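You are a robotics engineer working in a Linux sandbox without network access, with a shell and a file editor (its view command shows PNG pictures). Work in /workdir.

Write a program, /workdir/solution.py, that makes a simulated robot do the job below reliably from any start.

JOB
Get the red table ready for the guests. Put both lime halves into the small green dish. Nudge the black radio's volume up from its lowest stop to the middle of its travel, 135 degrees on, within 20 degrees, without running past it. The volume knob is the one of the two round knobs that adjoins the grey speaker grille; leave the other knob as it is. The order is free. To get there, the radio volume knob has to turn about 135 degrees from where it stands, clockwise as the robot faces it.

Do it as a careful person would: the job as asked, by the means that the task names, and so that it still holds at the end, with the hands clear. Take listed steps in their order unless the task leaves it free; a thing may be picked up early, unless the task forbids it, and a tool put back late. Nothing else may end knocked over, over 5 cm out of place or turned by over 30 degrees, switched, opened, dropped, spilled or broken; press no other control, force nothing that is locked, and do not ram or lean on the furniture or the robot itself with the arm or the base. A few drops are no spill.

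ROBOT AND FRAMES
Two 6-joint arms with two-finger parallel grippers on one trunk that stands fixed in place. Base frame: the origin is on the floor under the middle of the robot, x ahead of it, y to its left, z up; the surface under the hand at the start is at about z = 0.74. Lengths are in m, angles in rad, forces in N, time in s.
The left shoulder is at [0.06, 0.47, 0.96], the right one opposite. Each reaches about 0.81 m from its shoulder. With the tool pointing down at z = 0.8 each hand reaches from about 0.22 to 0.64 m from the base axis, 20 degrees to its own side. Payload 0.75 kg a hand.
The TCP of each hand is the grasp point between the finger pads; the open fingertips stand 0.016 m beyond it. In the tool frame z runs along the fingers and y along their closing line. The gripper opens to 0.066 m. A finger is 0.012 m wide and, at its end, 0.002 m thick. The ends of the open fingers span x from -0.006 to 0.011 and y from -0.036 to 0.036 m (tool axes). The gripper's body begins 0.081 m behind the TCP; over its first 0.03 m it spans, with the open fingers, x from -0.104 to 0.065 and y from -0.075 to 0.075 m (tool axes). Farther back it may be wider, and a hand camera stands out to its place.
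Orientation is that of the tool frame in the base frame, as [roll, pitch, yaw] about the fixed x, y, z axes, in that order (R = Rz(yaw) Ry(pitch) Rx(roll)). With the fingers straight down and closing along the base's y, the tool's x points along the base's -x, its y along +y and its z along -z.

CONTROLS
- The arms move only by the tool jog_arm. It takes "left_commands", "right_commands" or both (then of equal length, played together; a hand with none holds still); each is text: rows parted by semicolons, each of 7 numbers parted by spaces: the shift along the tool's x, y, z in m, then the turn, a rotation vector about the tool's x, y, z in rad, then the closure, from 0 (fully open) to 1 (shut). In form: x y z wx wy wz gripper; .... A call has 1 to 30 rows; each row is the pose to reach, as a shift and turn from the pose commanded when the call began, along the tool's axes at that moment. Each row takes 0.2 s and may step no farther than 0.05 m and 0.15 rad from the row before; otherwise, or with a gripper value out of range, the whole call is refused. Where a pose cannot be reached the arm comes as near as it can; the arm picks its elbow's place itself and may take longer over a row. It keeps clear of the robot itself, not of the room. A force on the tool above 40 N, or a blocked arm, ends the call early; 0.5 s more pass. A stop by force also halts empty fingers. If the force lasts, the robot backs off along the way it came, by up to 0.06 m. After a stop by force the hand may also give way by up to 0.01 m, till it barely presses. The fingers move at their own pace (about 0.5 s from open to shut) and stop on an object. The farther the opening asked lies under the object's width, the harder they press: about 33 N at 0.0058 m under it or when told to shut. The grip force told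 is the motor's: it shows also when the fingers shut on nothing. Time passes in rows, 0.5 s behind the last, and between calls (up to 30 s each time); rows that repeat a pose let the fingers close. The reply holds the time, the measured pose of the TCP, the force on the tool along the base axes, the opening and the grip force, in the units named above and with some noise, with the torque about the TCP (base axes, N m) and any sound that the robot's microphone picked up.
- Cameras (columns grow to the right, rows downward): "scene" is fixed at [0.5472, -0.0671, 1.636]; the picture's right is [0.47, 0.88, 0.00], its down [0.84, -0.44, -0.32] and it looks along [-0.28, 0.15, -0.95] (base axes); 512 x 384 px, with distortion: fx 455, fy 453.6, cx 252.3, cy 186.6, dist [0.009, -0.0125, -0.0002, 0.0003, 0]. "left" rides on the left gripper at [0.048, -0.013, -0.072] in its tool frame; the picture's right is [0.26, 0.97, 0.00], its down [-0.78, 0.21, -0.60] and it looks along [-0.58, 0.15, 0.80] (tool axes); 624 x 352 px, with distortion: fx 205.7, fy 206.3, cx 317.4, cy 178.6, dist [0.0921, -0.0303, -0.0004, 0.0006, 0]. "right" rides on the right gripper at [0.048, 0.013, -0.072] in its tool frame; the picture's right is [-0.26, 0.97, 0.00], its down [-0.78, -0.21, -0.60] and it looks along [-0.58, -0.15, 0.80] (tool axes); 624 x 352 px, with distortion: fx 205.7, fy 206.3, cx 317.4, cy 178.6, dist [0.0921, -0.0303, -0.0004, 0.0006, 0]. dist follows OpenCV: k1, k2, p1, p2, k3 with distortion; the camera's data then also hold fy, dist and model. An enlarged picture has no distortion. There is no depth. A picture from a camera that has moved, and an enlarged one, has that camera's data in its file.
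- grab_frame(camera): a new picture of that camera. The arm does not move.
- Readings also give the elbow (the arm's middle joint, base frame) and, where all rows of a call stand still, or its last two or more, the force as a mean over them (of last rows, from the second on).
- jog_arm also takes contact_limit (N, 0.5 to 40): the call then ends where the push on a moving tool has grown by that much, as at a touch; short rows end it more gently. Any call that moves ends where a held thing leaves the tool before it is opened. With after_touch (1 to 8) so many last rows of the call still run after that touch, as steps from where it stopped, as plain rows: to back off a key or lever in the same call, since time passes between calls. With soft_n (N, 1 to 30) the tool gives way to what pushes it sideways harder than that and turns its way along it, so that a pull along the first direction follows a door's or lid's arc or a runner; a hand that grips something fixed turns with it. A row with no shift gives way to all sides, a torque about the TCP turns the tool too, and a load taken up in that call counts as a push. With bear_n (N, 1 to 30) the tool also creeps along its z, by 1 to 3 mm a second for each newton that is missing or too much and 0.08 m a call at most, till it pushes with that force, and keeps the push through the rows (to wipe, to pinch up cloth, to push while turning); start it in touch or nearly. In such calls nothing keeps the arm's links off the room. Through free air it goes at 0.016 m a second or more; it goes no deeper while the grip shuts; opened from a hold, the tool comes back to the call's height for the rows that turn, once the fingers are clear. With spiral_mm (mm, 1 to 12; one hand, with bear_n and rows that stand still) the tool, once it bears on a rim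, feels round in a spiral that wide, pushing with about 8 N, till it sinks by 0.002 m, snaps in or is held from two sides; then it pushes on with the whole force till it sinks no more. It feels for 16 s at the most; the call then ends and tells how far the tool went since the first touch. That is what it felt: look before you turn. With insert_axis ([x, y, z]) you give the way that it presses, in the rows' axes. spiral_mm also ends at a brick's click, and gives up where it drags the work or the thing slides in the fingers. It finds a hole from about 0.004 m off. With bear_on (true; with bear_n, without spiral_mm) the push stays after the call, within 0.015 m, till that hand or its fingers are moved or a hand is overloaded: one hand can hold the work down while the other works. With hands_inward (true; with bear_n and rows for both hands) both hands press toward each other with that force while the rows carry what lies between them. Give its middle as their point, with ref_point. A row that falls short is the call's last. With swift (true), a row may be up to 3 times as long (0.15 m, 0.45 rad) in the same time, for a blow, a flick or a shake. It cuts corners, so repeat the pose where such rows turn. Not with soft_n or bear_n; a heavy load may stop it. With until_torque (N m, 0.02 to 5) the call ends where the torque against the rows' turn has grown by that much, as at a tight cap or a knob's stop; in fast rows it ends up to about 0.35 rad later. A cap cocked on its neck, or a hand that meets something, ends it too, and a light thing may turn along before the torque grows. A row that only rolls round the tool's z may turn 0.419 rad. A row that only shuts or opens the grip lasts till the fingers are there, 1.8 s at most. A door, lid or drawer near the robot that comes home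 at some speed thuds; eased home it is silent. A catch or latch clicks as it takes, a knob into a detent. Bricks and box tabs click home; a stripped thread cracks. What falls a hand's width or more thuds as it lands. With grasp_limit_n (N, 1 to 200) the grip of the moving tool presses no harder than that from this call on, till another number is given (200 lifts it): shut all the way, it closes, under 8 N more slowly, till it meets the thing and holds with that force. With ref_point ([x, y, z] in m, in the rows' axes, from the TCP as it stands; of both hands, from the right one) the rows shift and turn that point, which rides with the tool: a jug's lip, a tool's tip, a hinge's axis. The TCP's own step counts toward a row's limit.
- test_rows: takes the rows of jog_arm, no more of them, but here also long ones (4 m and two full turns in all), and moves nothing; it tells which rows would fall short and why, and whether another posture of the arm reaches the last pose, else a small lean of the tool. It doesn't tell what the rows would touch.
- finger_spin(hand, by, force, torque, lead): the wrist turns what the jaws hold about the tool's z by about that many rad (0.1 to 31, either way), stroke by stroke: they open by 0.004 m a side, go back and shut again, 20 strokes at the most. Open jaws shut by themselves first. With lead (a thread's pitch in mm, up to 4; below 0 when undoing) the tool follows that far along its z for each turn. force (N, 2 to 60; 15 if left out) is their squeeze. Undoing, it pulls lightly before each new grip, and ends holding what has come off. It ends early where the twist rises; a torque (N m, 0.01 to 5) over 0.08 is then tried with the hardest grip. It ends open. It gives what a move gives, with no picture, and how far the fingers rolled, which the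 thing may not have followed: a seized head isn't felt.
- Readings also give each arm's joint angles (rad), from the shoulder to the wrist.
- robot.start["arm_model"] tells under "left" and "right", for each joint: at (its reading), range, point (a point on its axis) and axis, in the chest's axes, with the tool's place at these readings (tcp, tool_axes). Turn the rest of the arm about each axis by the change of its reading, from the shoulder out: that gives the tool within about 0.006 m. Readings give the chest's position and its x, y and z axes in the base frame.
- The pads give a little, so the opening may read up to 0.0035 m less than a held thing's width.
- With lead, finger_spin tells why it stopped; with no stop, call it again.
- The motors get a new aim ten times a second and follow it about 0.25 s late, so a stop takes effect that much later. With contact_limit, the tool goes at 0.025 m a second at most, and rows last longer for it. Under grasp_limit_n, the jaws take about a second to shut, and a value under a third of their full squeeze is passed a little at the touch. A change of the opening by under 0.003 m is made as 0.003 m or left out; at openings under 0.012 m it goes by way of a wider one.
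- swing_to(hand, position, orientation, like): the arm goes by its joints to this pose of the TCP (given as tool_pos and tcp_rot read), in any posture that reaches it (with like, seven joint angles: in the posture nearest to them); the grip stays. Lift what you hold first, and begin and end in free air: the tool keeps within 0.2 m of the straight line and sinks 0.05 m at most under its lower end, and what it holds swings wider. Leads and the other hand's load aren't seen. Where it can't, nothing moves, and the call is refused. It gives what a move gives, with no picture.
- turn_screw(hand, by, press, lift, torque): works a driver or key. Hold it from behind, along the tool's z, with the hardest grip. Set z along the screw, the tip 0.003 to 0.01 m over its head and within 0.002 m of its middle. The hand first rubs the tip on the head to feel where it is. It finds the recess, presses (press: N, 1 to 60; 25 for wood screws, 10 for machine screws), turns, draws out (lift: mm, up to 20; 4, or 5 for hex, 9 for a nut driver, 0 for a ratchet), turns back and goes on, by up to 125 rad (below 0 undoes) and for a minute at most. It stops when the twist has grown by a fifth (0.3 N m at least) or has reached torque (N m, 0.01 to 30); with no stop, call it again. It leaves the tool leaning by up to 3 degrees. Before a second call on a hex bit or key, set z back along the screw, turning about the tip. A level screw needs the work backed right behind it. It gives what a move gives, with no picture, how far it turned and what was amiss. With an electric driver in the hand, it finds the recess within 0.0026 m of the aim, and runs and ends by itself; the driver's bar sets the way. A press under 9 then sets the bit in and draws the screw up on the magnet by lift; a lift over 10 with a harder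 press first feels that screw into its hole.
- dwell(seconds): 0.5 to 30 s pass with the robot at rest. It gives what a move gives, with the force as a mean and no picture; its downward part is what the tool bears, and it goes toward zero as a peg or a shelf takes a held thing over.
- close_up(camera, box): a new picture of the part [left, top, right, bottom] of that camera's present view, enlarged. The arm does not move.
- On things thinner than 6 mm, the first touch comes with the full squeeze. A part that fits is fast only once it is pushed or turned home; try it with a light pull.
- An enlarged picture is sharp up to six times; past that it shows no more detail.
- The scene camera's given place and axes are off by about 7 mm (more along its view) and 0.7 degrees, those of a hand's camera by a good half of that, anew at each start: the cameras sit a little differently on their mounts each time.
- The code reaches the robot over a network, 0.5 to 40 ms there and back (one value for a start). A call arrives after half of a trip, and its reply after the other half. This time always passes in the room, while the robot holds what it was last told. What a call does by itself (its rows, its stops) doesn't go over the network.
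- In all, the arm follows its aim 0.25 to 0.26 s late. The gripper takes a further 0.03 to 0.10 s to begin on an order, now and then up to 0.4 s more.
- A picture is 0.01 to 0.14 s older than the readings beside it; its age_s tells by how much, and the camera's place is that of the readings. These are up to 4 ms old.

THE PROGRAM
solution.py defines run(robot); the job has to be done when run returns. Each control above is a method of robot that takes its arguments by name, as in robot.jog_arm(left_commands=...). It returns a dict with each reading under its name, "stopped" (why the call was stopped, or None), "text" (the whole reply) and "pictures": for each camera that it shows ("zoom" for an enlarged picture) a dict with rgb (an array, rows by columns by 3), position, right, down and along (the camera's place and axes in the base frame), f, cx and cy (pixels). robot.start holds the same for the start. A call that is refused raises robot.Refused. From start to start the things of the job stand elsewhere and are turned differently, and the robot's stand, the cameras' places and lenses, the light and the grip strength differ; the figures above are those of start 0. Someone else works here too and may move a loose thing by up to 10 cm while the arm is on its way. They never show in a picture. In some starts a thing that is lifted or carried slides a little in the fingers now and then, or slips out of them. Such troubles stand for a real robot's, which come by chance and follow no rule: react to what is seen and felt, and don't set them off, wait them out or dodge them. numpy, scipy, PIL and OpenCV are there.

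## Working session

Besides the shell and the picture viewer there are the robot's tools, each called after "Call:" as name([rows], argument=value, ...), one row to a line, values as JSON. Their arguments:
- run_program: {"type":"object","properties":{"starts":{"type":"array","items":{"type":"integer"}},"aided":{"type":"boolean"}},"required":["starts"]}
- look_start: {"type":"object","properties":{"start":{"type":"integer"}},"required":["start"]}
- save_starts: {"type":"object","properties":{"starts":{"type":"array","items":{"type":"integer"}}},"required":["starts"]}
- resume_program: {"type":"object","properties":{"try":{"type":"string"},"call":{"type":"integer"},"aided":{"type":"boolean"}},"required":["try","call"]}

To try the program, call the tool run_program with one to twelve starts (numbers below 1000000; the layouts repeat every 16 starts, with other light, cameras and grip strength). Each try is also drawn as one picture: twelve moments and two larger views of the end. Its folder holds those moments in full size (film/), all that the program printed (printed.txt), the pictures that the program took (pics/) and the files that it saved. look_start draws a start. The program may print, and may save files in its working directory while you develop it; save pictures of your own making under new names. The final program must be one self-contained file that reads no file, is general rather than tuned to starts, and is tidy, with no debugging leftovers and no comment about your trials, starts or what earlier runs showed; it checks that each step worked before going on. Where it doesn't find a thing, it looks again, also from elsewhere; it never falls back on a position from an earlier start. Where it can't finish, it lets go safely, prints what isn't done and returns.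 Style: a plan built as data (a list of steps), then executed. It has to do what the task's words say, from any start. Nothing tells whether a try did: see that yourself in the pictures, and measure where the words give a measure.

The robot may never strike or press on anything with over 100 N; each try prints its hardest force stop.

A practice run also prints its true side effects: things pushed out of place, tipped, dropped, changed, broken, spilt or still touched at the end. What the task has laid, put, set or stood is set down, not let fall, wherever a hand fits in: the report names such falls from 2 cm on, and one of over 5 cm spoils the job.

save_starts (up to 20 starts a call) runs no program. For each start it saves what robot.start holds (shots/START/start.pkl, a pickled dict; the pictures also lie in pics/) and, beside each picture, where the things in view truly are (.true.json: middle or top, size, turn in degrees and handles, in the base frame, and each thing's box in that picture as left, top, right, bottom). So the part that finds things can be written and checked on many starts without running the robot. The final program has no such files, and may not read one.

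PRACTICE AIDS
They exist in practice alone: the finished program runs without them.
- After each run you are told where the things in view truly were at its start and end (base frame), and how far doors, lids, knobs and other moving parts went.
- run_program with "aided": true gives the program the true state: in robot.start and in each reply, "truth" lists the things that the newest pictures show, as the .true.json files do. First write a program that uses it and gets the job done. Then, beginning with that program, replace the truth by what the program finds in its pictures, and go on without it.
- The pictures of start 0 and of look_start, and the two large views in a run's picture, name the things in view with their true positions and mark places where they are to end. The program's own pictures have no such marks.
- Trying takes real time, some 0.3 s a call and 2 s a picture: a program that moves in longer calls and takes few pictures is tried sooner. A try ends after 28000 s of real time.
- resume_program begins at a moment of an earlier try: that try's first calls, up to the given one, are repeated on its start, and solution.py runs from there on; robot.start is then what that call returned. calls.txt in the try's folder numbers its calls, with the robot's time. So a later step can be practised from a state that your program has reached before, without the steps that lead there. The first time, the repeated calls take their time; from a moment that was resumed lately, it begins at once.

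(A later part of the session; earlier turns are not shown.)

```bash
cd /workdir; cat > dev/p1_core.py <<'E'
import cv2
import numpy as np
from scipy.ndimage import map_coordinates
from scipy.optimize import least_squares
from scipy.spatial.transform import Rotation

UP = np.array([0.0, 0.0, 1.0])
DOWN = np.diag([-1.0, 1.0, -1.0])


class Trouble(Exception):
    """A step cannot be finished."""


# ---------------------------------------------------------------- geometry

def rot(vector):
    return cv2.Rodrigues(np.asarray(vector, float))[0]


def rotvec(matrix):
    return Rotation.from_matrix(matrix).as_rotvec()


def unit(vector):
    return vector / np.linalg.norm(vector, axis=-1, keepdims=True)


def tool_axes(yaw=0.0, tilt=0.0, roll=0.0):
    """Fingers down, swung forward about their closing line by tilt; degrees."""
    yaw, tilt, roll = np.radians([yaw, tilt, roll])
    return rot([0, 0, yaw]) @ rot([0, -tilt, 0]) @ DOWN @ rot([0, 0, roll])


class Camera:
    """A picture with its pinhole model; lens distortion is taken out."""

    def __init__(self, picture):
        self.rgb = np.ascontiguousarray(picture["rgb"], np.uint8)
        self.position = np.array(picture["position"], float)
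        axes = np.column_stack([picture[k] for k in ("right", "down", "along")])
        self.axes = Rotation.from_matrix(axes).as_matrix()
        self.focal = np.array([picture["f"], picture.get("fy", picture["f"])], float)
        self.centre = np.array([picture["cx"], picture["cy"]], float)
        self.size = np.array(self.rgb.shape[1::-1])
        if "dist" in picture:
            matrix = np.eye(3)
            matrix[[0, 1], [0, 1]], matrix[:2, 2] = self.focal, self.centre
            self.rgb = cv2.undistort(self.rgb, matrix, np.array(picture["dist"], float))

    def project(self, points):
        local = (np.asarray(points) - self.position) @ self.axes
        return self.centre + self.focal * local[..., :2] / np.maximum(local[..., 2:], 1e-3)

    def rays(self, pixels):
        flat = (np.asarray(pixels, float) - self.centre) / self.focal
        return unit(np.concatenate([flat, np.ones_like(flat[..., :1])], -1)) @ self.axes.T

    def on_level(self, pixels, height):
        rays = self.rays(pixels)
        return self.position + rays * (height - self.position[2]) / np.minimum(rays[..., 2:], -1e-3)

    def inside(self, pixels, margin=2):
        return np.all((pixels >= margin) & (pixels <= self.size - 1 - margin), axis=-1)


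# -------------------------------------------------------------------- arms

class Chain:
    """Forward and inverse kinematics from the robot's own arm model."""

    def __init__(self, start, hand):
        model = start["arm_model"][hand]
        chest = np.array(start["chest position"])
        self.used = [i for i, axis in enumerate(model["axis"]) if np.linalg.norm(axis) > 0.5]
        self.at = np.array(model["at"])[self.used]
        self.limits = np.array(model["range"])[self.used]
        self.points = np.array(model["point"])[self.used] + chest
        self.axes = unit(np.array(model["axis"])[self.used])
        self.tcp = np.array(model["tcp"]) + chest
        self.tool = Rotation.from_matrix(np.array(model["tool_axes"]).T).as_matrix()

    def forward(self, q):
        """The TCP, the tool's axes, and each joint's point and axis."""
        turn, shift, points, axes = np.eye(3), np.zeros(3), [], []
        for point, axis, angle in zip(self.points, self.axes, q - self.at):
            points.append(turn @ point + shift)
            axes.append(turn @ axis)
            turn = turn @ rot(axis * angle)
            shift = points[-1] - turn @ point
        return turn @ self.tcp + shift, turn @ self.tool, np.array(points), np.array(axes)

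    def inverse(self, position, axes, seed, margin=0.0):
        """Joint angles near seed for this pose, or None where it is out of reach."""
        q = np.array(seed, float)
        for _ in range(40):
            p, r, points, joint_axes = self.forward(q)
            error = np.r_[position - p, rotvec(axes @ r.T)]
            if np.abs(error).max() < 2e-5:
                within = (q > self.limits[:, 0] + margin) & (q < self.limits[:, 1] - margin)
                return q if within.all() else None
            jac = np.vstack([np.cross(joint_axes, p - points).T, joint_axes.T])
            step = np.linalg.solve(jac.T @ jac + 1e-6 * np.eye(6), jac.T @ error)
            q += step * min(1.0, 0.4 / np.abs(step).max())
        return None


class Arm:
    """Moves one arm so that its readings, not its command, follow a path.

    Each joint trails its command by a friction band. The band is learnt from
    the moves made, and the command is led by it in the direction of travel.
    """

    BAND = np.array([0.004, 0.017, 0.010, 0.005, 0.006, 0.007])
    FULL = 0.066

    def __init__(self, robot, hand):
        self.robot, self.hand = robot, hand
        self.chain = Chain(robot.start, hand)
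        self.band = np.array([-self.BAND, self.BAND])
        self.closure = 0.0
        self.read(robot.start)
        self.aim = self.q.copy()

    def read(self, reply):
        self.reply = reply
        self.p = np.array(reply[self.hand + "_tool_pos"])
        self.r = Rotation.from_euler("xyz", reply[self.hand + "_tcp_rot"]).as_matrix()
        q = np.array(reply[self.hand + "_joint angles"])[self.chain.used]
        exact = self.chain.inverse(self.p, self.r, q, -0.1)
        self.q = exact if exact is not None and np.abs(exact - q).max() < 0.03 else q
        self.width = reply[self.hand + "_gripper_width"]
        self.squeeze = reply[self.hand + "_gripper_force"]

    def joint_path(self, poses, step=0.03, start=None):
        """Joint angles along straight lines through the poses, or None."""
        q = self.q if start is None else start
        p, r = self.chain.forward(q)[:2]
        path = []
        for goal, axes in poses:
            turn = rotvec(r.T @ axes)
            count = int(np.ceil(max(np.linalg.norm(goal - p) / step,
                                    np.linalg.norm(turn) / min(4 * step, 0.11), 1)))
            for part in np.arange(1, count + 1) / count:
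                before = q
                q = self.chain.inverse(p + part * (goal - p), r @ rot(part * turn), q, 0.03)
                if q is None or np.abs(q - before).max() > 0.6:
                    return None
                path.append(q)
            p, r = goal, axes
        return path

    def follow(self, poses, step=0.03, free=True, **options):
        """Goes through the poses; free tells that nothing is touched on the way."""
        path = self.joint_path(poses, step)
        if path is None:
            raise Trouble(f"the {self.hand} arm cannot reach")
        lead, before, aims = self.aim - self.q, self.q, []
        for q in path:
            share = np.clip((q - before) / 0.002, -1, 1)
            lead = lead + np.abs(share) * (np.where(share > 0, *self.band[::-1]) - lead)
            aims.append(q + lead)
            before = q
        last = path[-1] - ([self.q] + path)[-2]
        for first in range(0, len(aims), 28):
            if self.play(aims[first:first + 28], **options):
                return self.reply["stopped"]
        if free:
            for joint in np.flatnonzero(np.abs(last) > 0.01):
                side = int(last[joint] > 0)
                lag = self.aim[joint] - self.q[joint]
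                self.band[side, joint] += 0.5 * (lag - self.band[side, joint])
        return None

    def move(self, position, axes, **options):
        return self.follow([(np.asarray(position, float), axes)], **options)

    def play(self, aims, **options):
        p, r = self.chain.forward(self.aim)[:2]
        rows = []
        for aim in aims:
            goal, axes = self.chain.forward(aim)[:2]
            rows.append(" ".join(f"{v:.5f}" for v in
                                 (*(r.T @ (goal - p)), *rotvec(r.T @ axes), self.closure)))
        self.read(self.robot.jog_arm(**{self.hand + "_commands": ";".join(rows)}, **options))
        self.aim = self.q + np.clip(aims[-1] - self.q, -3 * self.BAND, 3 * self.BAND)
        return self.reply["stopped"]

    def grip(self, width, force=200):
        """Sets the opening; with width 0 the fingers shut on a thing with that force."""
        self.closure = float(np.clip(1 - width / self.FULL, 0, 1))
        self.play([self.aim], grasp_limit_n=force)
        return self.width

    def zoom(self, point, radius):
        """An enlarged picture of a ball of that radius, as the hand camera sees it."""
        return zoom(self.robot, self.hand, self.camera(), point, radius)

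    def camera(self):
        """The hand camera's model at the present readings, without a new picture."""
        start = self.robot.start
        camera = Camera(start["pictures"][self.hand])
        was = Rotation.from_euler("xyz", start[self.hand + "_tcp_rot"]).as_matrix()
        turn = self.r @ was.T
        camera.position = self.p + turn @ (camera.position - start[self.hand + "_tool_pos"])
        camera.axes = turn @ camera.axes
        return camera


def zoom(robot, name, camera, point, radius):
    depth = max((point - camera.position) @ camera.axes[:, 2], 0.02)
    half = camera.size / camera.size[1] * camera.focal[0] * radius / depth
    half = np.clip(half, camera.size / 12, camera.size / 2)
    middle = np.clip(camera.project(point), half, camera.size - half)
    box = [int(round(v)) for v in (*(middle - half), *(middle + half))]
    return Camera(robot.close_up(camera=name, box=box)["pictures"]["zoom"])
E
cat > dev/dbg.py <<'E'

import pickle
np.set_printoptions(precision=4, suppress=True, linewidth=160)
LOG = []
_f = open('log.txt', 'w')
def say(*a):
    print(*a, file=_f); _f.flush()
def keep(tag, cam, arm=None, **kw):
    e = dict(tag=tag, cam=dict(cam.__dict__), **kw)
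    if arm is not None:
        e.update(hand=arm.hand, p=arm.p, r=arm.r, q=arm.q, width=arm.width, truth=arm.reply.get('truth'))
    LOG.append(e); say('keep', len(LOG) - 1, tag)
def dump():
    pickle.dump(LOG, open('log.pkl', 'wb'))
_follow = Arm.follow
def follow(self, poses, *a, **k):
    s = _follow(self, poses, *a, **k)
    say(self.hand, self.reply['time'], 'to', poses[-1][0], 'err', ((self.p - poses[-1][0]) * 1000).round(1), np.degrees(rotvec(self.r @ poses[-1][1].T)).round(1), 'F', self.reply[self.hand + '_force'], 'w', self.width, self.squeeze, s or '', {k: v for k, v in self.reply.items() if 'sound' in k or 'short' in k or 'heard' in k})
    return s
Arm.follow = follow
_grip = Arm.grip
def grip(self, *a, **k):
    w = _grip(self, *a, **k); say(self.hand, self.reply['time'], 'grip', a, k, w, self.squeeze, self.reply['stopped'], self.p); return w
Arm.grip = grip
def truth(r, name):
    return [np.array(t['centre']) for t in r['truth'] if t['name'] == name]
E
cat dev/p1_core.py dev/dbg.py - > solution.py <<'E'
def run(robot):
  try:
    s=robot.start
    R=Arm(robot,'right'); L=Arm(robot,'left')
    limes=sorted(truth(s,'lime half'),key=lambda p:-p[1]); dish=truth(s,'lime dish')[0]; k=truth(s,'radio volume knob')[0]
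    R.move([0.28,-0.25,1.0],tool_axes())
    ax=tool_axes(-20)
    L.move(limes[0]+[0,0,0.2],ax)
    for i,lime in enumerate(limes):
        if i: 
            ax=tool_axes(-45,15)
            L.move(lime+[0,0,0.2],ax)
        g=lime+[0,0,0.008]
        L.move(g-0.1*ax[:,2],ax)
        if i==0:
            keep('tips',L.zoom(L.p+0.016*L.r[:,2],0.03),L)
            L.grip(0.035); keep('tips',L.zoom(L.p+0.016*L.r[:,2],0.03),L)
            L.grip(0); keep('tips',L.zoom(L.p+0.016*L.r[:,2],0.03),L)
            L.grip(0.066)
        keep('lime',L.zoom(lime,0.05),L,at=lime)
        L.move(g-0.03*ax[:,2],ax)
        keep('lime',L.zoom(lime,0.04),L,at=lime)
        L.move(g-0.006*ax[:,2],ax,step=0.01)
        keep('lime',L.zoom(lime,0.035),L,at=lime)
        for d in (0.002,-0.002,-0.005,-0.008):
            L.move(g+[0,0,d],ax,step=0.01,free=False)
            if L.p[2]-g[2]-d>0.002: break
        L.move(L.p+[0,0,0.001],ax,free=False)
        keep('lime',L.zoom(lime,0.035),L,at=lime)
        L.grip(0,6)
        keep('held',L.zoom(lime,0.035),L,at=lime)
        L.move(L.p+[0,0,0.07],ax,step=0.02)
        keep('held',L.zoom(L.p,0.035),L,at=lime)
        off=np.array([0.0,0.005 if i==0 else -0.018,0])
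        L.move(dish+off+[0,0,0.07],ax)
        keep('dish',L.zoom(dish,0.08),L,at=dish)
        L.move(dish+off+[0,0,0.008+0.018*i],ax,step=0.01,free=False)
        keep('dish',L.zoom(dish,0.08),L,at=dish)
        L.grip(L.width+0.008)
        L.move(L.p+[0,0,0.06],ax,step=0.02)
        L.grip(0.066)
        keep('dish',L.zoom(dish,0.08),L,at=dish)
        L.move(L.p+[0,0,0.1],ax)
    L.move([0.3,0.35,1.0],tool_axes())
    keep('scene',zoom(robot,'scene',Camera(s['pictures']['scene']),dish,0.1))
    R.move([0.28,-0.2,0.9],tool_axes())
    keep('tips',R.zoom(R.p+0.016*R.r[:,2],0.03),R)
    ax=tool_axes(0,60)
    R.move(k-0.17*ax[:,2]+[0,0.02,0],ax)
    keep('radio',R.zoom(k+[0,0.05,0.03],0.11),R,at=k)
    R.move(k-0.09*ax[:,2],ax)
    keep('radio',R.zoom(k+[0,0.0,0.02],0.06),R,at=k)
    R.move(k-0.04*ax[:,2],ax)
    keep('radio',R.zoom(k,0.035),R,at=k)
    R.move(k-0.15*ax[:,2],ax)
  finally:
    dump()
E
cat > dev/show.py <<'E'
import sys,pickle,numpy as np
from PIL import Image,ImageDraw
def grid(ims,cols,scale,out='/workdir/v.png'):
    W=max(i.shape[1] for _,i in ims);H=max(i.shape[0] for _,i in ims)
    w,h=int(W*scale),int(H*scale)
    M=Image.new('RGB',(w*cols,h*((len(ims)+cols-1)//cols)))
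    for k,(t,i) in enumerate(ims):
        i=Image.fromarray(i); i=i.resize((int(i.width*scale),int(i.height*scale)),Image.LANCZOS)
        ImageDraw.Draw(i).text((2,2),t,fill=(255,255,0)); M.paste(i,(w*(k%cols),h*(k//cols)))
    M.save(out)
if __name__=='__main__':
    cols,scale,sel=int(sys.argv[1]),float(sys.argv[2]),sys.argv[3].split(',')
    ims=[]
    for d in sys.argv[4:]:
        L=pickle.load(open(d+'/log.pkl','rb'))
        ims+=[(f"{d.split('_')[-1]} {i} {e['tag']}",e['cam']['rgb']) for i,e in enumerate(L) if 'all' in sel or e['tag'] in sel or str(i) in sel]
    grid(ims,cols,scale)
E
```

```text
(no output)
```

Call:
run_program(starts=[0], aided=true)

```text
start 0: the program ran to its end; ended at 55 s after 66 calls; force stops 0; side effects: none; picture: runs/004_start0/film.png
truly, at the start (base frame, m): lime half middle [0.403, -0.054, 0.75], turned -124.0 degrees; lime dish middle [0.537, 0.128, 0.76], turned -73.0 degrees; lime half middle [0.346, 0.11, 0.75], turned 77.0 degrees; radio volume knob middle [0.511, -0.152, 0.796], turned to 0.0 degrees (shut 0.0, open 270.0); radio middle [0.562, -0.1, 0.836], turned -90.0 degrees; radio tuning knob middle [0.511, -0.199, 0.796], turned to 0.0 degrees (shut 0.0, open 270.0); domino 1-3 middle [0.42, -0.286, 0.744], turned 91.0 degrees; domino 3-3 middle [0.36, -0.286, 0.744], turned 87.0 degrees; domino 6-6 middle [0.48, -0.286, 0.744], turned 86.0 degrees; domino 0-4 middle [0.3, -0.286, 0.744], turned 92.0 degrees; domino 1-2 middle [0.42, -0.32, 0.744], turned 93.0 degrees; domino 1-6 middle [0.36, -0.32, 0.744], turned 89.0 degrees; domino 0-1 middle [0.48, -0.32, 0.744], turned 88.0 degrees; domino 4-6 middle [0.3, -0.32, 0.744], turned 94.0 degrees; domino 0-6 middle [0.42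, -0.354, 0.744], turned 86.0 degrees; domino 4-5 middle [0.36, -0.354, 0.744], turned 91.0 degrees
truly, at the end (base frame, m): lime half middle [0.538, 0.107, 0.764], turned -120.0 degrees; lime dish middle [0.533, 0.122, 0.76], turned -75.0 degrees; lime half middle [0.532, 0.13, 0.754], turned 78.0 degrees; radio volume knob middle [0.511, -0.152, 0.796], turned to 0.0 degrees (shut 0.0, open 270.0); radio tuning knob middle [0.511, -0.199, 0.796], turned to 0.0 degrees (shut 0.0, open 270.0); domino 3-3 middle [0.36, -0.286, 0.744], turned 87.0 degrees; domino 1-3 middle [0.42, -0.286, 0.744], turned 91.0 degrees; domino 0-4 middle [0.3, -0.286, 0.744], turned 92.0 degrees; domino 1-6 middle [0.36, -0.32, 0.744], turned 89.0 degrees; radio middle [0.562, -0.1, 0.836], turned -90.0 degrees; domino 6-6 middle [0.48, -0.286, 0.744], turned 86.0 degrees; domino 1-2 middle [0.42, -0.32, 0.744], turned 93.0 degrees; domino 4-6 middle [0.3, -0.32, 0.744], turned 94.0 degrees; domino 0-1 middle [0.48, -0.32, 0.744], turned 88.0 degrees; domino 4-5 middle [0.36, -0.354, 0.744], turned 91.0 degrees; domino 0-6 middle [0.42, -0.354, 0.744], turned 86.0 degrees
truly, parts that move: radio volume knob turns from 0 (shut) to 270 (open) degrees: 0 at the start, 0 to 0 on the way, 0 at the end; radio tuning knob turns from 0 (shut) to 270 (open) degrees: 0 at the start, 0 to 0 on the way, 0 at the end
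```

```bash
cd /workdir; grep -v keep runs/004_start0/log.txt | sed 's/  */ /g; s/{}//' | cut -c1-140; python3 dev/show.py 4 0.72 all runs/004_start0
```

```text
right 1.8 to [ 0.28 -0.25 1. ] err [-0.6 -0.3 -0.8] [0.2 0.2 0.1] F [7.7, 9.7, 0.7] w 0.0661 0.0 
left 3.1 to [0.346 0.11 0.95 ] err [-0.2 0.5 -3.7] [0.1 0.1 0. ] F [-11.5, 14.8, -3.3] w 0.0661 0.0 
left 4.2 to [0.346 0.11 0.858] err [-1.9 1.5 -0.5] [ 0.5 0.2 -0.4] F [2.1, -3.4, 4.5] w 0.0661 0.0 
left 5.2 grip (0.035,)  0.035 0.0 None [0.344 0.1124 0.8556]
left 6.2 grip (0,)  0.0 26.1 None [0.3436 0.1119 0.8552]
left 7.3 grip (0.066,)  0.0661 0.1 None [0.344 0.1125 0.8552]
left 8.5 to [0.346 0.11 0.788] err [-0.2 0.1 -0.3] [0.1 0.4 0.3] F [2.9, -4.7, 4.9] w 0.0661 0.0 
left 9.7 to [0.346 0.11 0.764] err [ 0.6 0. -0.4] [-0. -0.1 0.4] F [4.3, -3.8, 4.9] w 0.0661 0.0 
left 10.4 to [0.346 0.11 0.76 ] err [-0.9 -0.8 -0.7] [ 0. -0. 0.1] F [3.2, -3.4, 4.7] w 0.0661 0.1 
left 11.2 to [0.346 0.11 0.756] err [-0.6 -1.2 2.9] [-0.2 -0.2 -0.4] F [-0.6, -0.7, 11.6] w 0.0658 0.1 
left 11.9 to [0.3454 0.1088 0.7599] err [-0.1 0.1 -1. ] [0.2 0.7 0.2] F [-14.4, 15.1, 6.7] w 0.0658 0.1 
left 14.5 grip (0, 6)  0.0388 5.1 None [0.3481 0.1086 0.7584]
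left 15.9 to [0.3481 0.1086 0.8284] err [ 0.7 1.6 -3.5] [ 0.6 0.1 -0.4] F [-1.6, 3.1, -8.9] w 0.0388 4.5 
left 17.8 to [0.537 0.133 0.83 ] err [-2.4 0. -4.1] [ 0. 0.6 -0.2] F [-27.6, 20.2, -1.2] w 0.0388 5.2 
left 19.6 to [0.537 0.133 0.768] err [ 0. 2.2 -4.6] [0.1 0.5 0.3] F [0.5, -0.4, 4.1] w 0.0388 4.4 
left 20.4 grip (0.0468,)  0.0469 0.0 None [0.5377 0.1354 0.7624]
left 21.7 to [0.5377 0.1354 0.8224] err [-1.9 1.1 -6.8] [0.3 0.6 0.1] F [-5.3, 4.1, -8.0] w 0.0469 0.0 
left 22.6 grip (0.066,)  0.0661 0.0 None [0.5374 0.1354 0.8199]
left 24.0 to [0.5374 0.1354 0.9199] err [0.8 0.2 0.8] [0.1 0.1 0.4] F [-12.7, 8.8, -0.7] w 0.0661 0.1 
left 26.2 to [ 0.403 -0.054 0.95 ] err [-0.3 -0.6 -5.7] [ 0.5 0.2 -0.2] F [-7.0, 11.0, 0.5] w 0.0661 0.0 
left 27.5 to [ 0.3847 -0.0357 0.8546] err [ -1.1 1.5 -14.7] [1.3 0.7 0.2] F [16.9, -25.8, -2.3] w 0.0661 0.0 
left 28.5 to [ 0.3975 -0.0485 0.787 ] err [-0.6 2.4 1.9] [0.1 0.2 0.1] F [-15.8, 23.1, 4.1] w 0.0661 0.0 
left 29.8 to [ 0.4019 -0.0529 0.7638] err [0.5 0.6 1.3] [0. 0.1 0.2] F [-16.4, 23.5, 5.4] w 0.0661 0.2 
left 30.5 to [ 0.403 -0.054 0.76 ] err [-0.1 1.3 0.5] [-0.1 -0.1 -0.1] F [-12.5, 20.0, 5.5] w 0.0661 0.1 
left 31.3 to [ 0.403 -0.054 0.756] err [0.4 0.1 4.7] [-0.3 -0.1 -0.2] F [-16.9, 27.3, 8.8] w 0.0658 0.1 
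left 32.0 to [ 0.4034 -0.0539 0.7617] err [ 0. -0.1 -1. ] [-0.3 0. -0.2] F [-11.1, 16.4, 2.8] w 0.0658 0.0 
left 34.6 grip (0, 6)  0.0374 4.4 None [ 0.4028 -0.0546 0.762 ]
left 36.1 to [ 0.4028 -0.0546 0.832 ] err [ -2.1 3.3 -18.7] [1.2 0.7 0.2] F [4.3, -6.3, -7.8] w 0.0374 3.8 
left 38.3 to [0.537 0.11 0.83 ] err [-3. 0.2 -5.6] [0. 0.9 0.1] F [-5.6, 4.0, -8.0] w 0.0374 4.4 
left 39.7 to [0.537 0.11 0.786] err [ 0.5 -0.8 1.9] [-0.4 -0.2 0.2] F [6.2, -5.2, 5.2] w 0.0371 4.0 
left 41.4 grip (0.0451,)  0.0455 0.0 None [0.5373 0.109 0.7876]
left 42.5 to [0.5373 0.109 0.8476] err [-0.4 2. -9.3] [0.4 0.5 0.1] F [-2.8, 3.0, -7.6] w 0.0455 0.1 
left 43.5 grip (0.066,)  0.0661 0.0 None [0.5368 0.1108 0.8392]
left 44.9 to [0.5368 0.1108 0.9392] err [-1.4 0.9 -3.7] [ 0.1 0.1 -0. ] F [-3.2, 3.7, -9.0] w 0.0661 0.1 
left 47.8 to [0.3 0.35 1. ] err [-1.8 1. 2.6] [-0.9 -0.5 0.1] F [11.8, -6.9, 2.5] w 0.0661 0.1 
right 49.2 to [ 0.28 -0.2 0.9 ] err [-2.1 -1. -0.9] [-0.2 -0.1 -0.2] F [1.3, 0.7, 5.5] w 0.0661 0.1 
right 51.8 to [ 0.3638 -0.132 0.881 ] err [0.2 0. 0.8] [-0.4 -0.1 -0.4] F [-3.3, -10.3, 3.5] w 0.0661 0.1 
right 52.9 to [ 0.4331 -0.152 0.841 ] err [-1.2 0. 0.8] [-0. -0.4 -0. ] F [-6.4, -8.2, 6.2] w 0.0661 0.0 
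right 53.9 to [ 0.4764 -0.152 0.816 ] err [-1.2 0.1 -1.7] [-0.3 0. -0. ] F [-6.6, -7.9, 5.6] w 0.0661 0.1 
right 55.3 to [ 0.3811 -0.152 0.871 ] err [ 1.3 0.3 -2.6] [-0.4 0. -0. ] F [5.9, 9.8, -8.7] w 0.0661 0.1 
```

View /workdir/v.png

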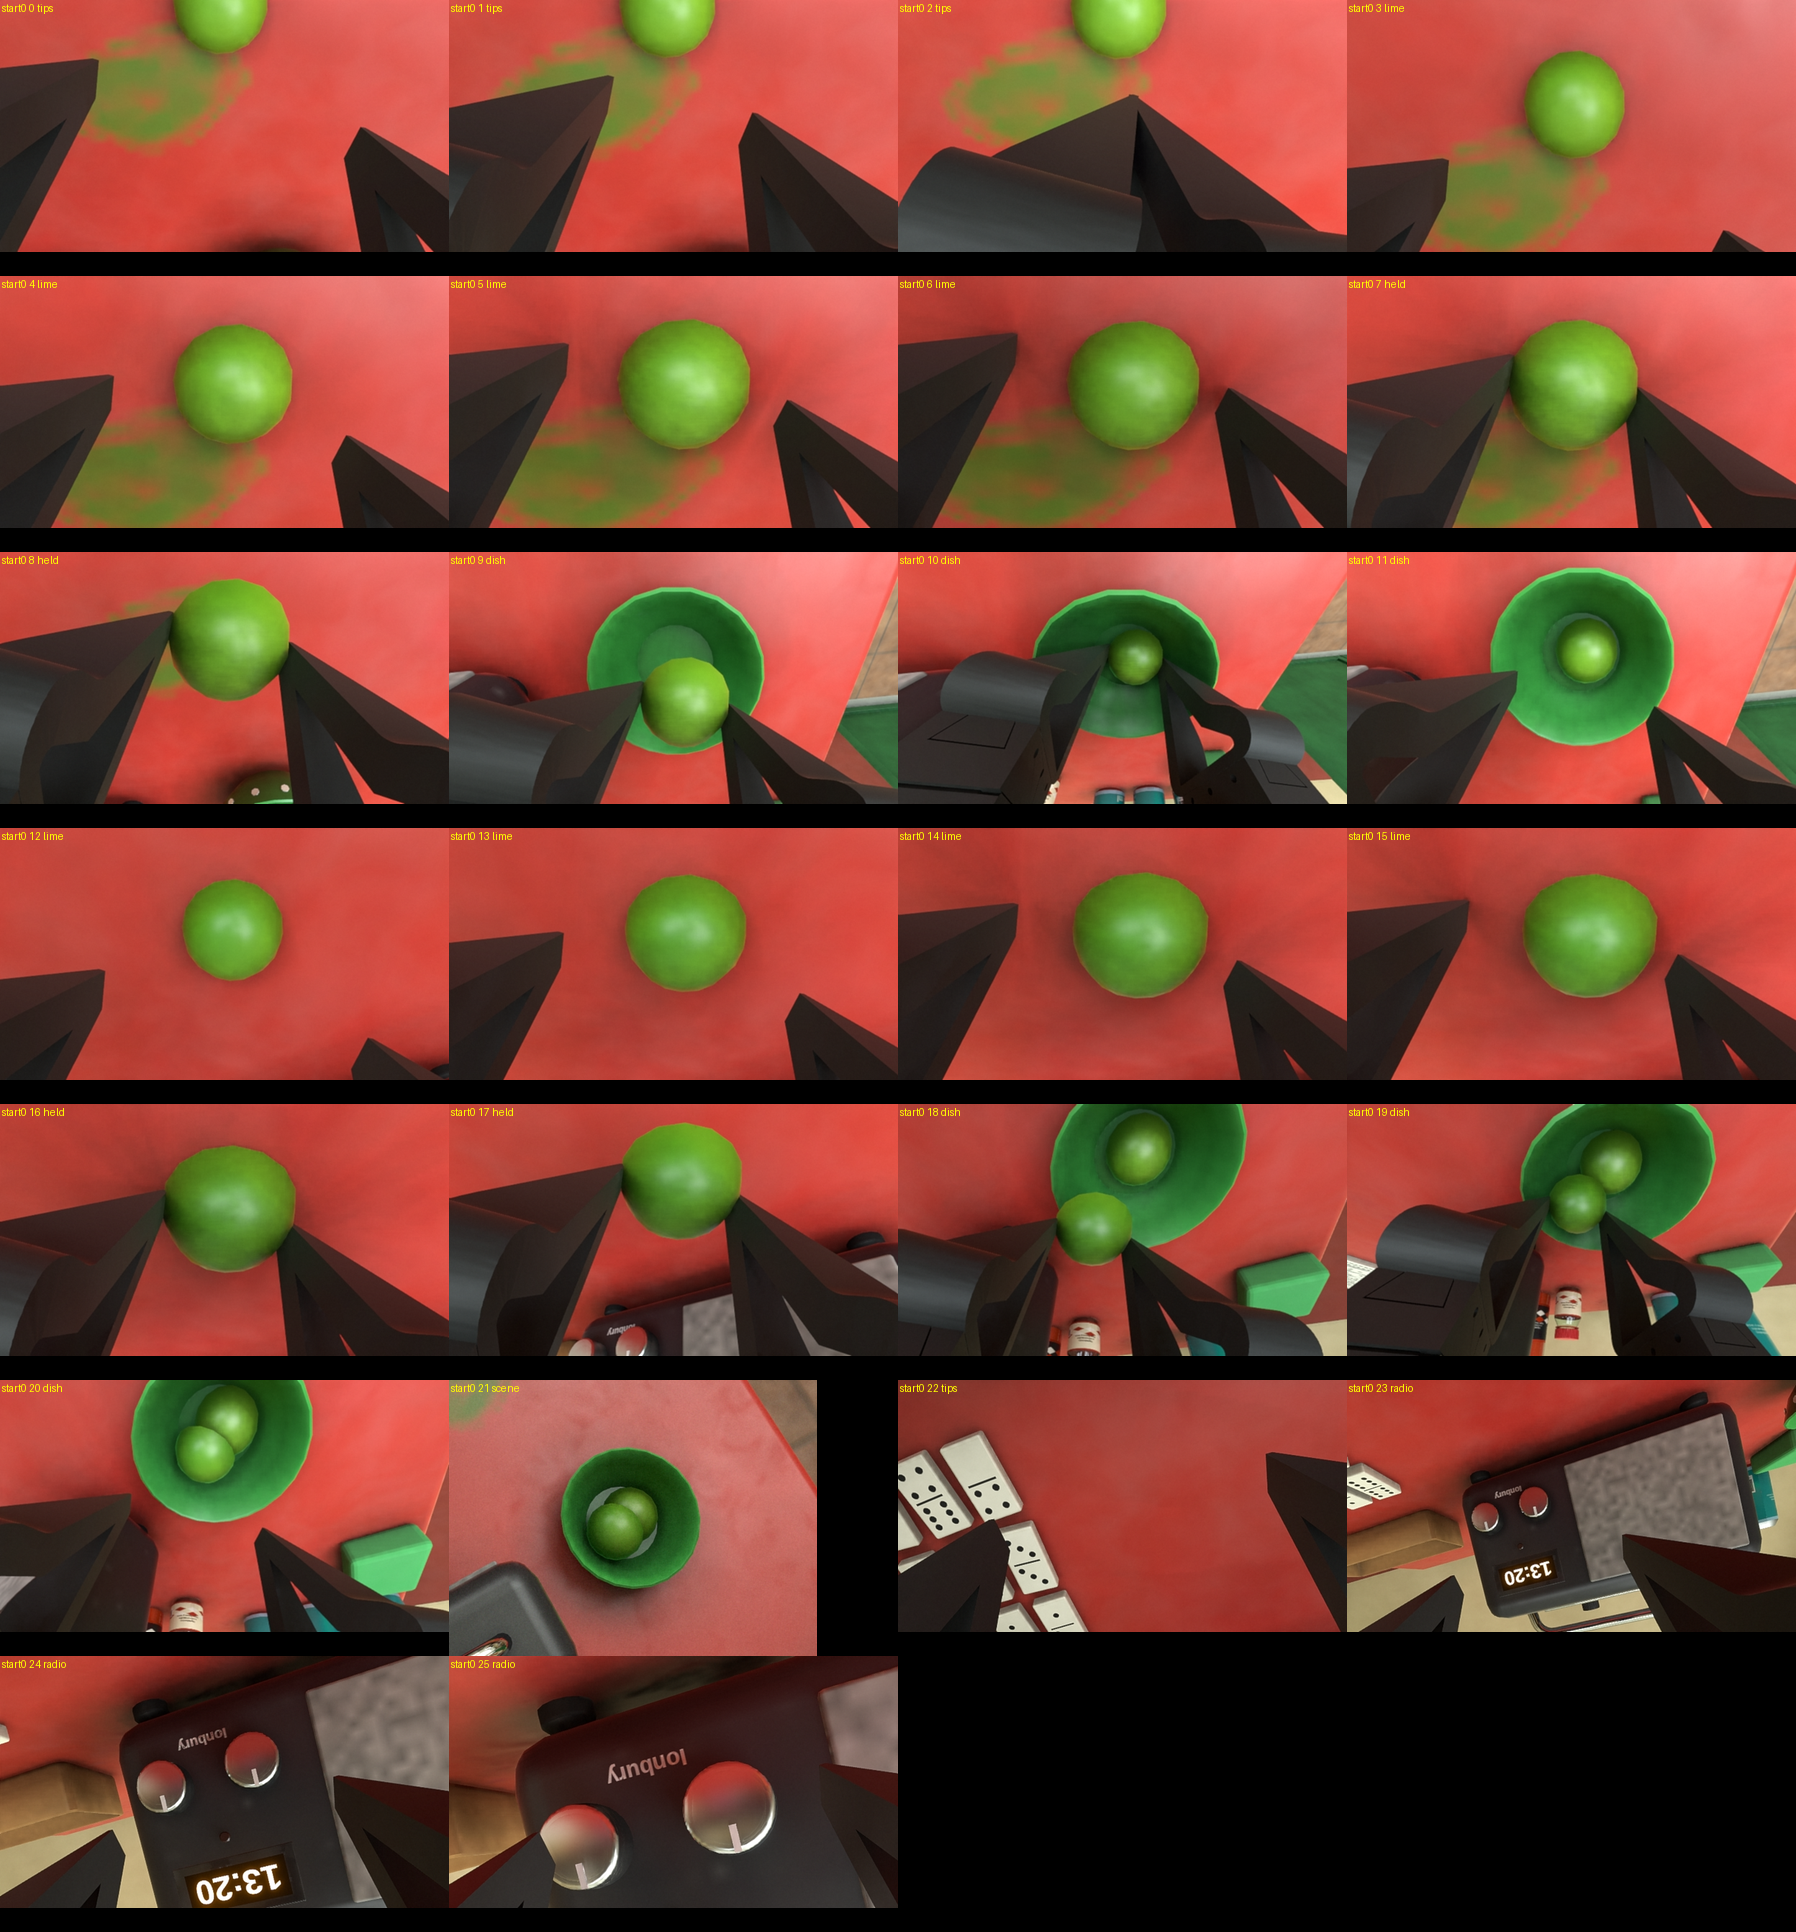

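```bash
cd /workdir; cat > dev/p2_vision.py <<'E'


# ------------------------------------------------------------------ vision

def sample(image, pixels):
    return map_coordinates(image, [pixels[..., 1], pixels[..., 0]], order=1, mode="nearest")


def blur(image, sigma):
    return cv2.GaussianBlur(image.astype(np.float32), (0, 0), sigma)


def greenness(rgb):
    """From -1 on the red table to 1 on green things, whatever the light."""
    red, green, _ = np.moveaxis(blur(rgb, 1.0), -1, 0)
    return (green - red) / (green + red + 20)


def yellowness(rgb):
    """Tells a lime's yellow-green from the dish's blue-green."""
    red, green, blue = np.moveaxis(blur(rgb, 1.0), -1, 0)
    return (red - blue) / (green + 20)


def brightness(rgb):
    return np.log(blur(rgb, 1.0).max(axis=-1) + 12)


def ring(count):
    angles = np.arange(count) * 2 * np.pi / count
    return np.column_stack([np.cos(angles), np.sin(angles), np.zeros(count)])


def find_edges(camera, image, points, outward, reach):
    """Near each outline point, the pixel where the image falls most steeply outward."""
    pixels = camera.project(points)
    scale = camera.focal[0] / np.maximum((points - camera.position) @ camera.axes[:, 2], 0.02)
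    tangent = camera.project(points + 1e-4 * outward[1]) - pixels
    normal = unit(tangent[:, ::-1] * [1, -1] + 1e-12)
    normal *= np.sign(np.sum(normal * (camera.project(points + 1e-4 * outward[0]) - pixels), 1))[:, None]
    span = max(3.0, reach * np.median(scale))
    offsets = np.arange(-span, span + 0.1, 0.5)
    line = pixels[:, None] + offsets[:, None] * normal[:, None]
    fall = sample(image, line - 1.5 * normal[:, None]) - sample(image, line + 1.5 * normal[:, None])
    best = fall.argmax(axis=1)
    rows = np.arange(len(points))
    edges = line[rows, best]
    seen = camera.inside(edges, 4) & (best > 0) & (best < len(offsets) - 1)
    return edges, normal, np.where(seen, fall[rows, best], 0.0), scale


def fit_outline(camera, image, outline, guess, spread, contrast, reaches):
    """Fits a model's outline to the edges of an image.

    outline(values) gives points, with their outward and tangent directions;
    spread tells how far each value may plausibly lie from guess. Returns the
    values and, for each point, whether an edge confirms it.
    """
    values = np.array(guess, float)
    for reach in reaches:
        points, outward = outline(values)
        edges, normal, fall, scale = find_edges(camera, image, points, outward, reach)
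        strong = fall > contrast
        if strong.sum() < 8:
            return values, np.zeros(len(points), bool)
        slack = np.maximum(0.15 * reach * scale, 0.6)

        def gaps(trial):
            return np.sum((camera.project(outline(trial)[0]) - edges) * normal, axis=1)

        def residuals(trial):
            gap = (gaps(trial) / slack)[strong]
            return np.r_[np.sign(gap) * np.sqrt(np.log1p(gap ** 2)), (trial - guess) / spread]

        values = least_squares(residuals, values, x_scale=spread, max_nfev=15).x
    return values, strong & (np.abs(gaps(values)) < np.maximum(0.0008 * scale, 1.2))
E
cat > dev/load.py <<'E'
import pickle,sys,glob,json
for f in sorted(glob.glob('/workdir/dev/p[0-9]_*.py')): exec(compile(open(f).read(),f,'exec'))
np.set_printoptions(precision=4, suppress=True, linewidth=160)
sys.path.insert(0,'/workdir/dev')
from show import grid
def cam_of(e):
    c=Camera.__new__(Camera); c.__dict__.update(e['cam']); return c
def log(d): return pickle.load(open(f'/workdir/runs/{d}/log.pkl','rb'))
def dots(im,px,ok=None):
    im=im.copy()
    for i,p in enumerate(px):
        if np.abs(p).max()<5000: cv2.circle(im,(int(round(p[0])),int(round(p[1]))),1,(0,255,255) if ok is None or ok[i] else (255,0,255),-1)
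    return im
E
cat > dev/an3.py <<'E'
exec(open('dev/load.py').read())
L=log('004_start0')
# rough model by hand-picked points in picture 23, then joint refinement
c=cam_of(L[23])
px=np.array([[1533,1502],[1484,1517],[1565,1467],[1722,1415],[1749,1551],[1593,1581]])
px=(px-[1347,1380])/0.72
def model(g):
    y0,y1,z0,z1,d=g[:5]
    return np.array([[0,0,0],[0,-0.0468,0],[d,y0,z0],[d,y1,z0],[d,y1,z1],[d,y0,z1]])
g0=np.array([0.025,0.17,-0.04,0.08,0.017])
def res(v):
    X=model(v[6:])@rot(v[3:6]).T+v[:3]
    return np.r_[(c.project(X)-px).ravel(),(v[6:]-g0)/[.02,.02,.02,.02,.002],v[3:6]/0.1]
v=least_squares(res,np.r_[0.5,-0.152,0.796,0,0,0,g0]).x
print(v,np.abs(res(v)).max())
pickle.dump(v,open('dev/v0.pkl','wb'))
E
python3 dev/an3.py
```

```text
[ 0.5145 -0.1375  0.8178 -0.0141 -0.0765  0.0953  0.0337  0.1569 -0.027   0.0796  0.0171] 3.054308507485132
```

```bash
cd /workdir; cat > dev/an4.py <<'E'
exec(open('dev/load.py').read())
L=log('004_start0')
def panel(g):
    y0,y1,z0,z1,d,r=g
    P=[];O=[];T=[]
    c=ring(48)[:,[2,0,1]]
    for y in (0,-0.0468):
        P.append(c*r+[0,y,0]);O.append(c);T.append(np.cross([1,0,0],c))
    cs=np.array([[d,y0,z0],[d,y1,z0],[d,y1,z1],[d,y0,z1]])
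    for i in range(4):
        a,b=cs[i],cs[(i+1)%4]; t=unit(b-a); s=np.linspace(0.05,0.95,40)[:,None]
        P.append(a+s*(b-a)); T.append(np.tile(t,(40,1))); O.append(np.tile(np.cross(t,[1,0,0]),(40,1)))
    return np.vstack(P),np.vstack(O),np.vstack(T)
def outl(g):
    P,O,T=panel(g)
    def f(v):
        R=rot(v[3:]); return P@R.T+v[:3],(O@R.T,T@R.T)
    return f
v0=pickle.load(open('dev/v0.pkl','rb'))
g=np.r_[v0[6:],0.0117]
cams=[cam_of(L[i]) for i in (23,24,25)]
V=[v0[:6].copy()]
for i in (1,2): V.append(np.r_[[0.503,-0.152,0.796]+(v0[:3]-[0.503,-0.152,0.796])*[0.6,0.35][i-1],v0[3:6]])
ims=[brightness(c.rgb) for c in cams]
for i,c in enumerate(cams):
    V[i],ok=fit_outline(c,ims[i],outl(g),V[i],np.r_[[.02]*3,[.03]*3],0.15,[0.008,0.005,0.003,0.0015])
for it in range(4):
    E=[find_edges(c,im,*outl(g)(v),0.0015) for c,im,v in zip(cams,ims,V)]
    def res(x):
        out=[]
        for i,c in enumerate(cams):
            e,n,f,s=E[i]; out.append(np.sum((c.project(outl(x[:6])(x[6+6*i:12+6*i])[0])-e)*n,1)[f>0.15])
        return np.concatenate(out)
    x=least_squares(res,np.r_[g,np.concatenate(V)],loss='cauchy',f_scale=0.7,x_scale=0.01).x
    g=x[:6];V=list(x[6:].reshape(-1,6))
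print(g,np.median(np.abs(res(x))))
out=[]
for i,c in enumerate(cams):
    e=L[23+i]; R=rot(V[i][3:]); k=np.array([0.503,-0.152,0.796])
    print(V[i][:3],np.degrees(V[i][3:]),'true cam - nominal',(k+R.T@(c.position-V[i][:3])-c.position)*1000,'true tcp - nominal',(k+R.T@(e['p']-V[i][:3])-e['p'])*1000)
    P=outl(g)(V[i]); ed,n,f,s=find_edges(c,ims[i],*P,0.0015)
    out.append((str(i),dots(c.rgb,c.project(P[0]),f>0.15)))
grid(out,2,1.2)
E
python3 dev/an4.py
```

```text
[ 0.0324  0.1634 -0.0276  0.0808  0.0136  0.0131] 0.1630634850931183
[ 0.519  -0.1373  0.8167] [-1.9081 -3.6065  2.3869] true cam - nominal [-10.8886  -6.9421  -4.8678] true tcp - nominal [-11.2724 -10.6845 -10.8292]
[ 0.5178 -0.1383  0.8094] [-1.8105 -3.0776  2.838 ] true cam - nominal [-13.0614  -6.1809  -4.0796] true tcp - nominal [-13.5331 -10.612   -9.1857]
[ 0.5166 -0.1386  0.8063] [-2.0987 -3.0288  2.6324] true cam - nominal [-13.2421  -7.6715  -3.4622] true tcp - nominal [-13.6864 -11.8114  -8.5797]
```

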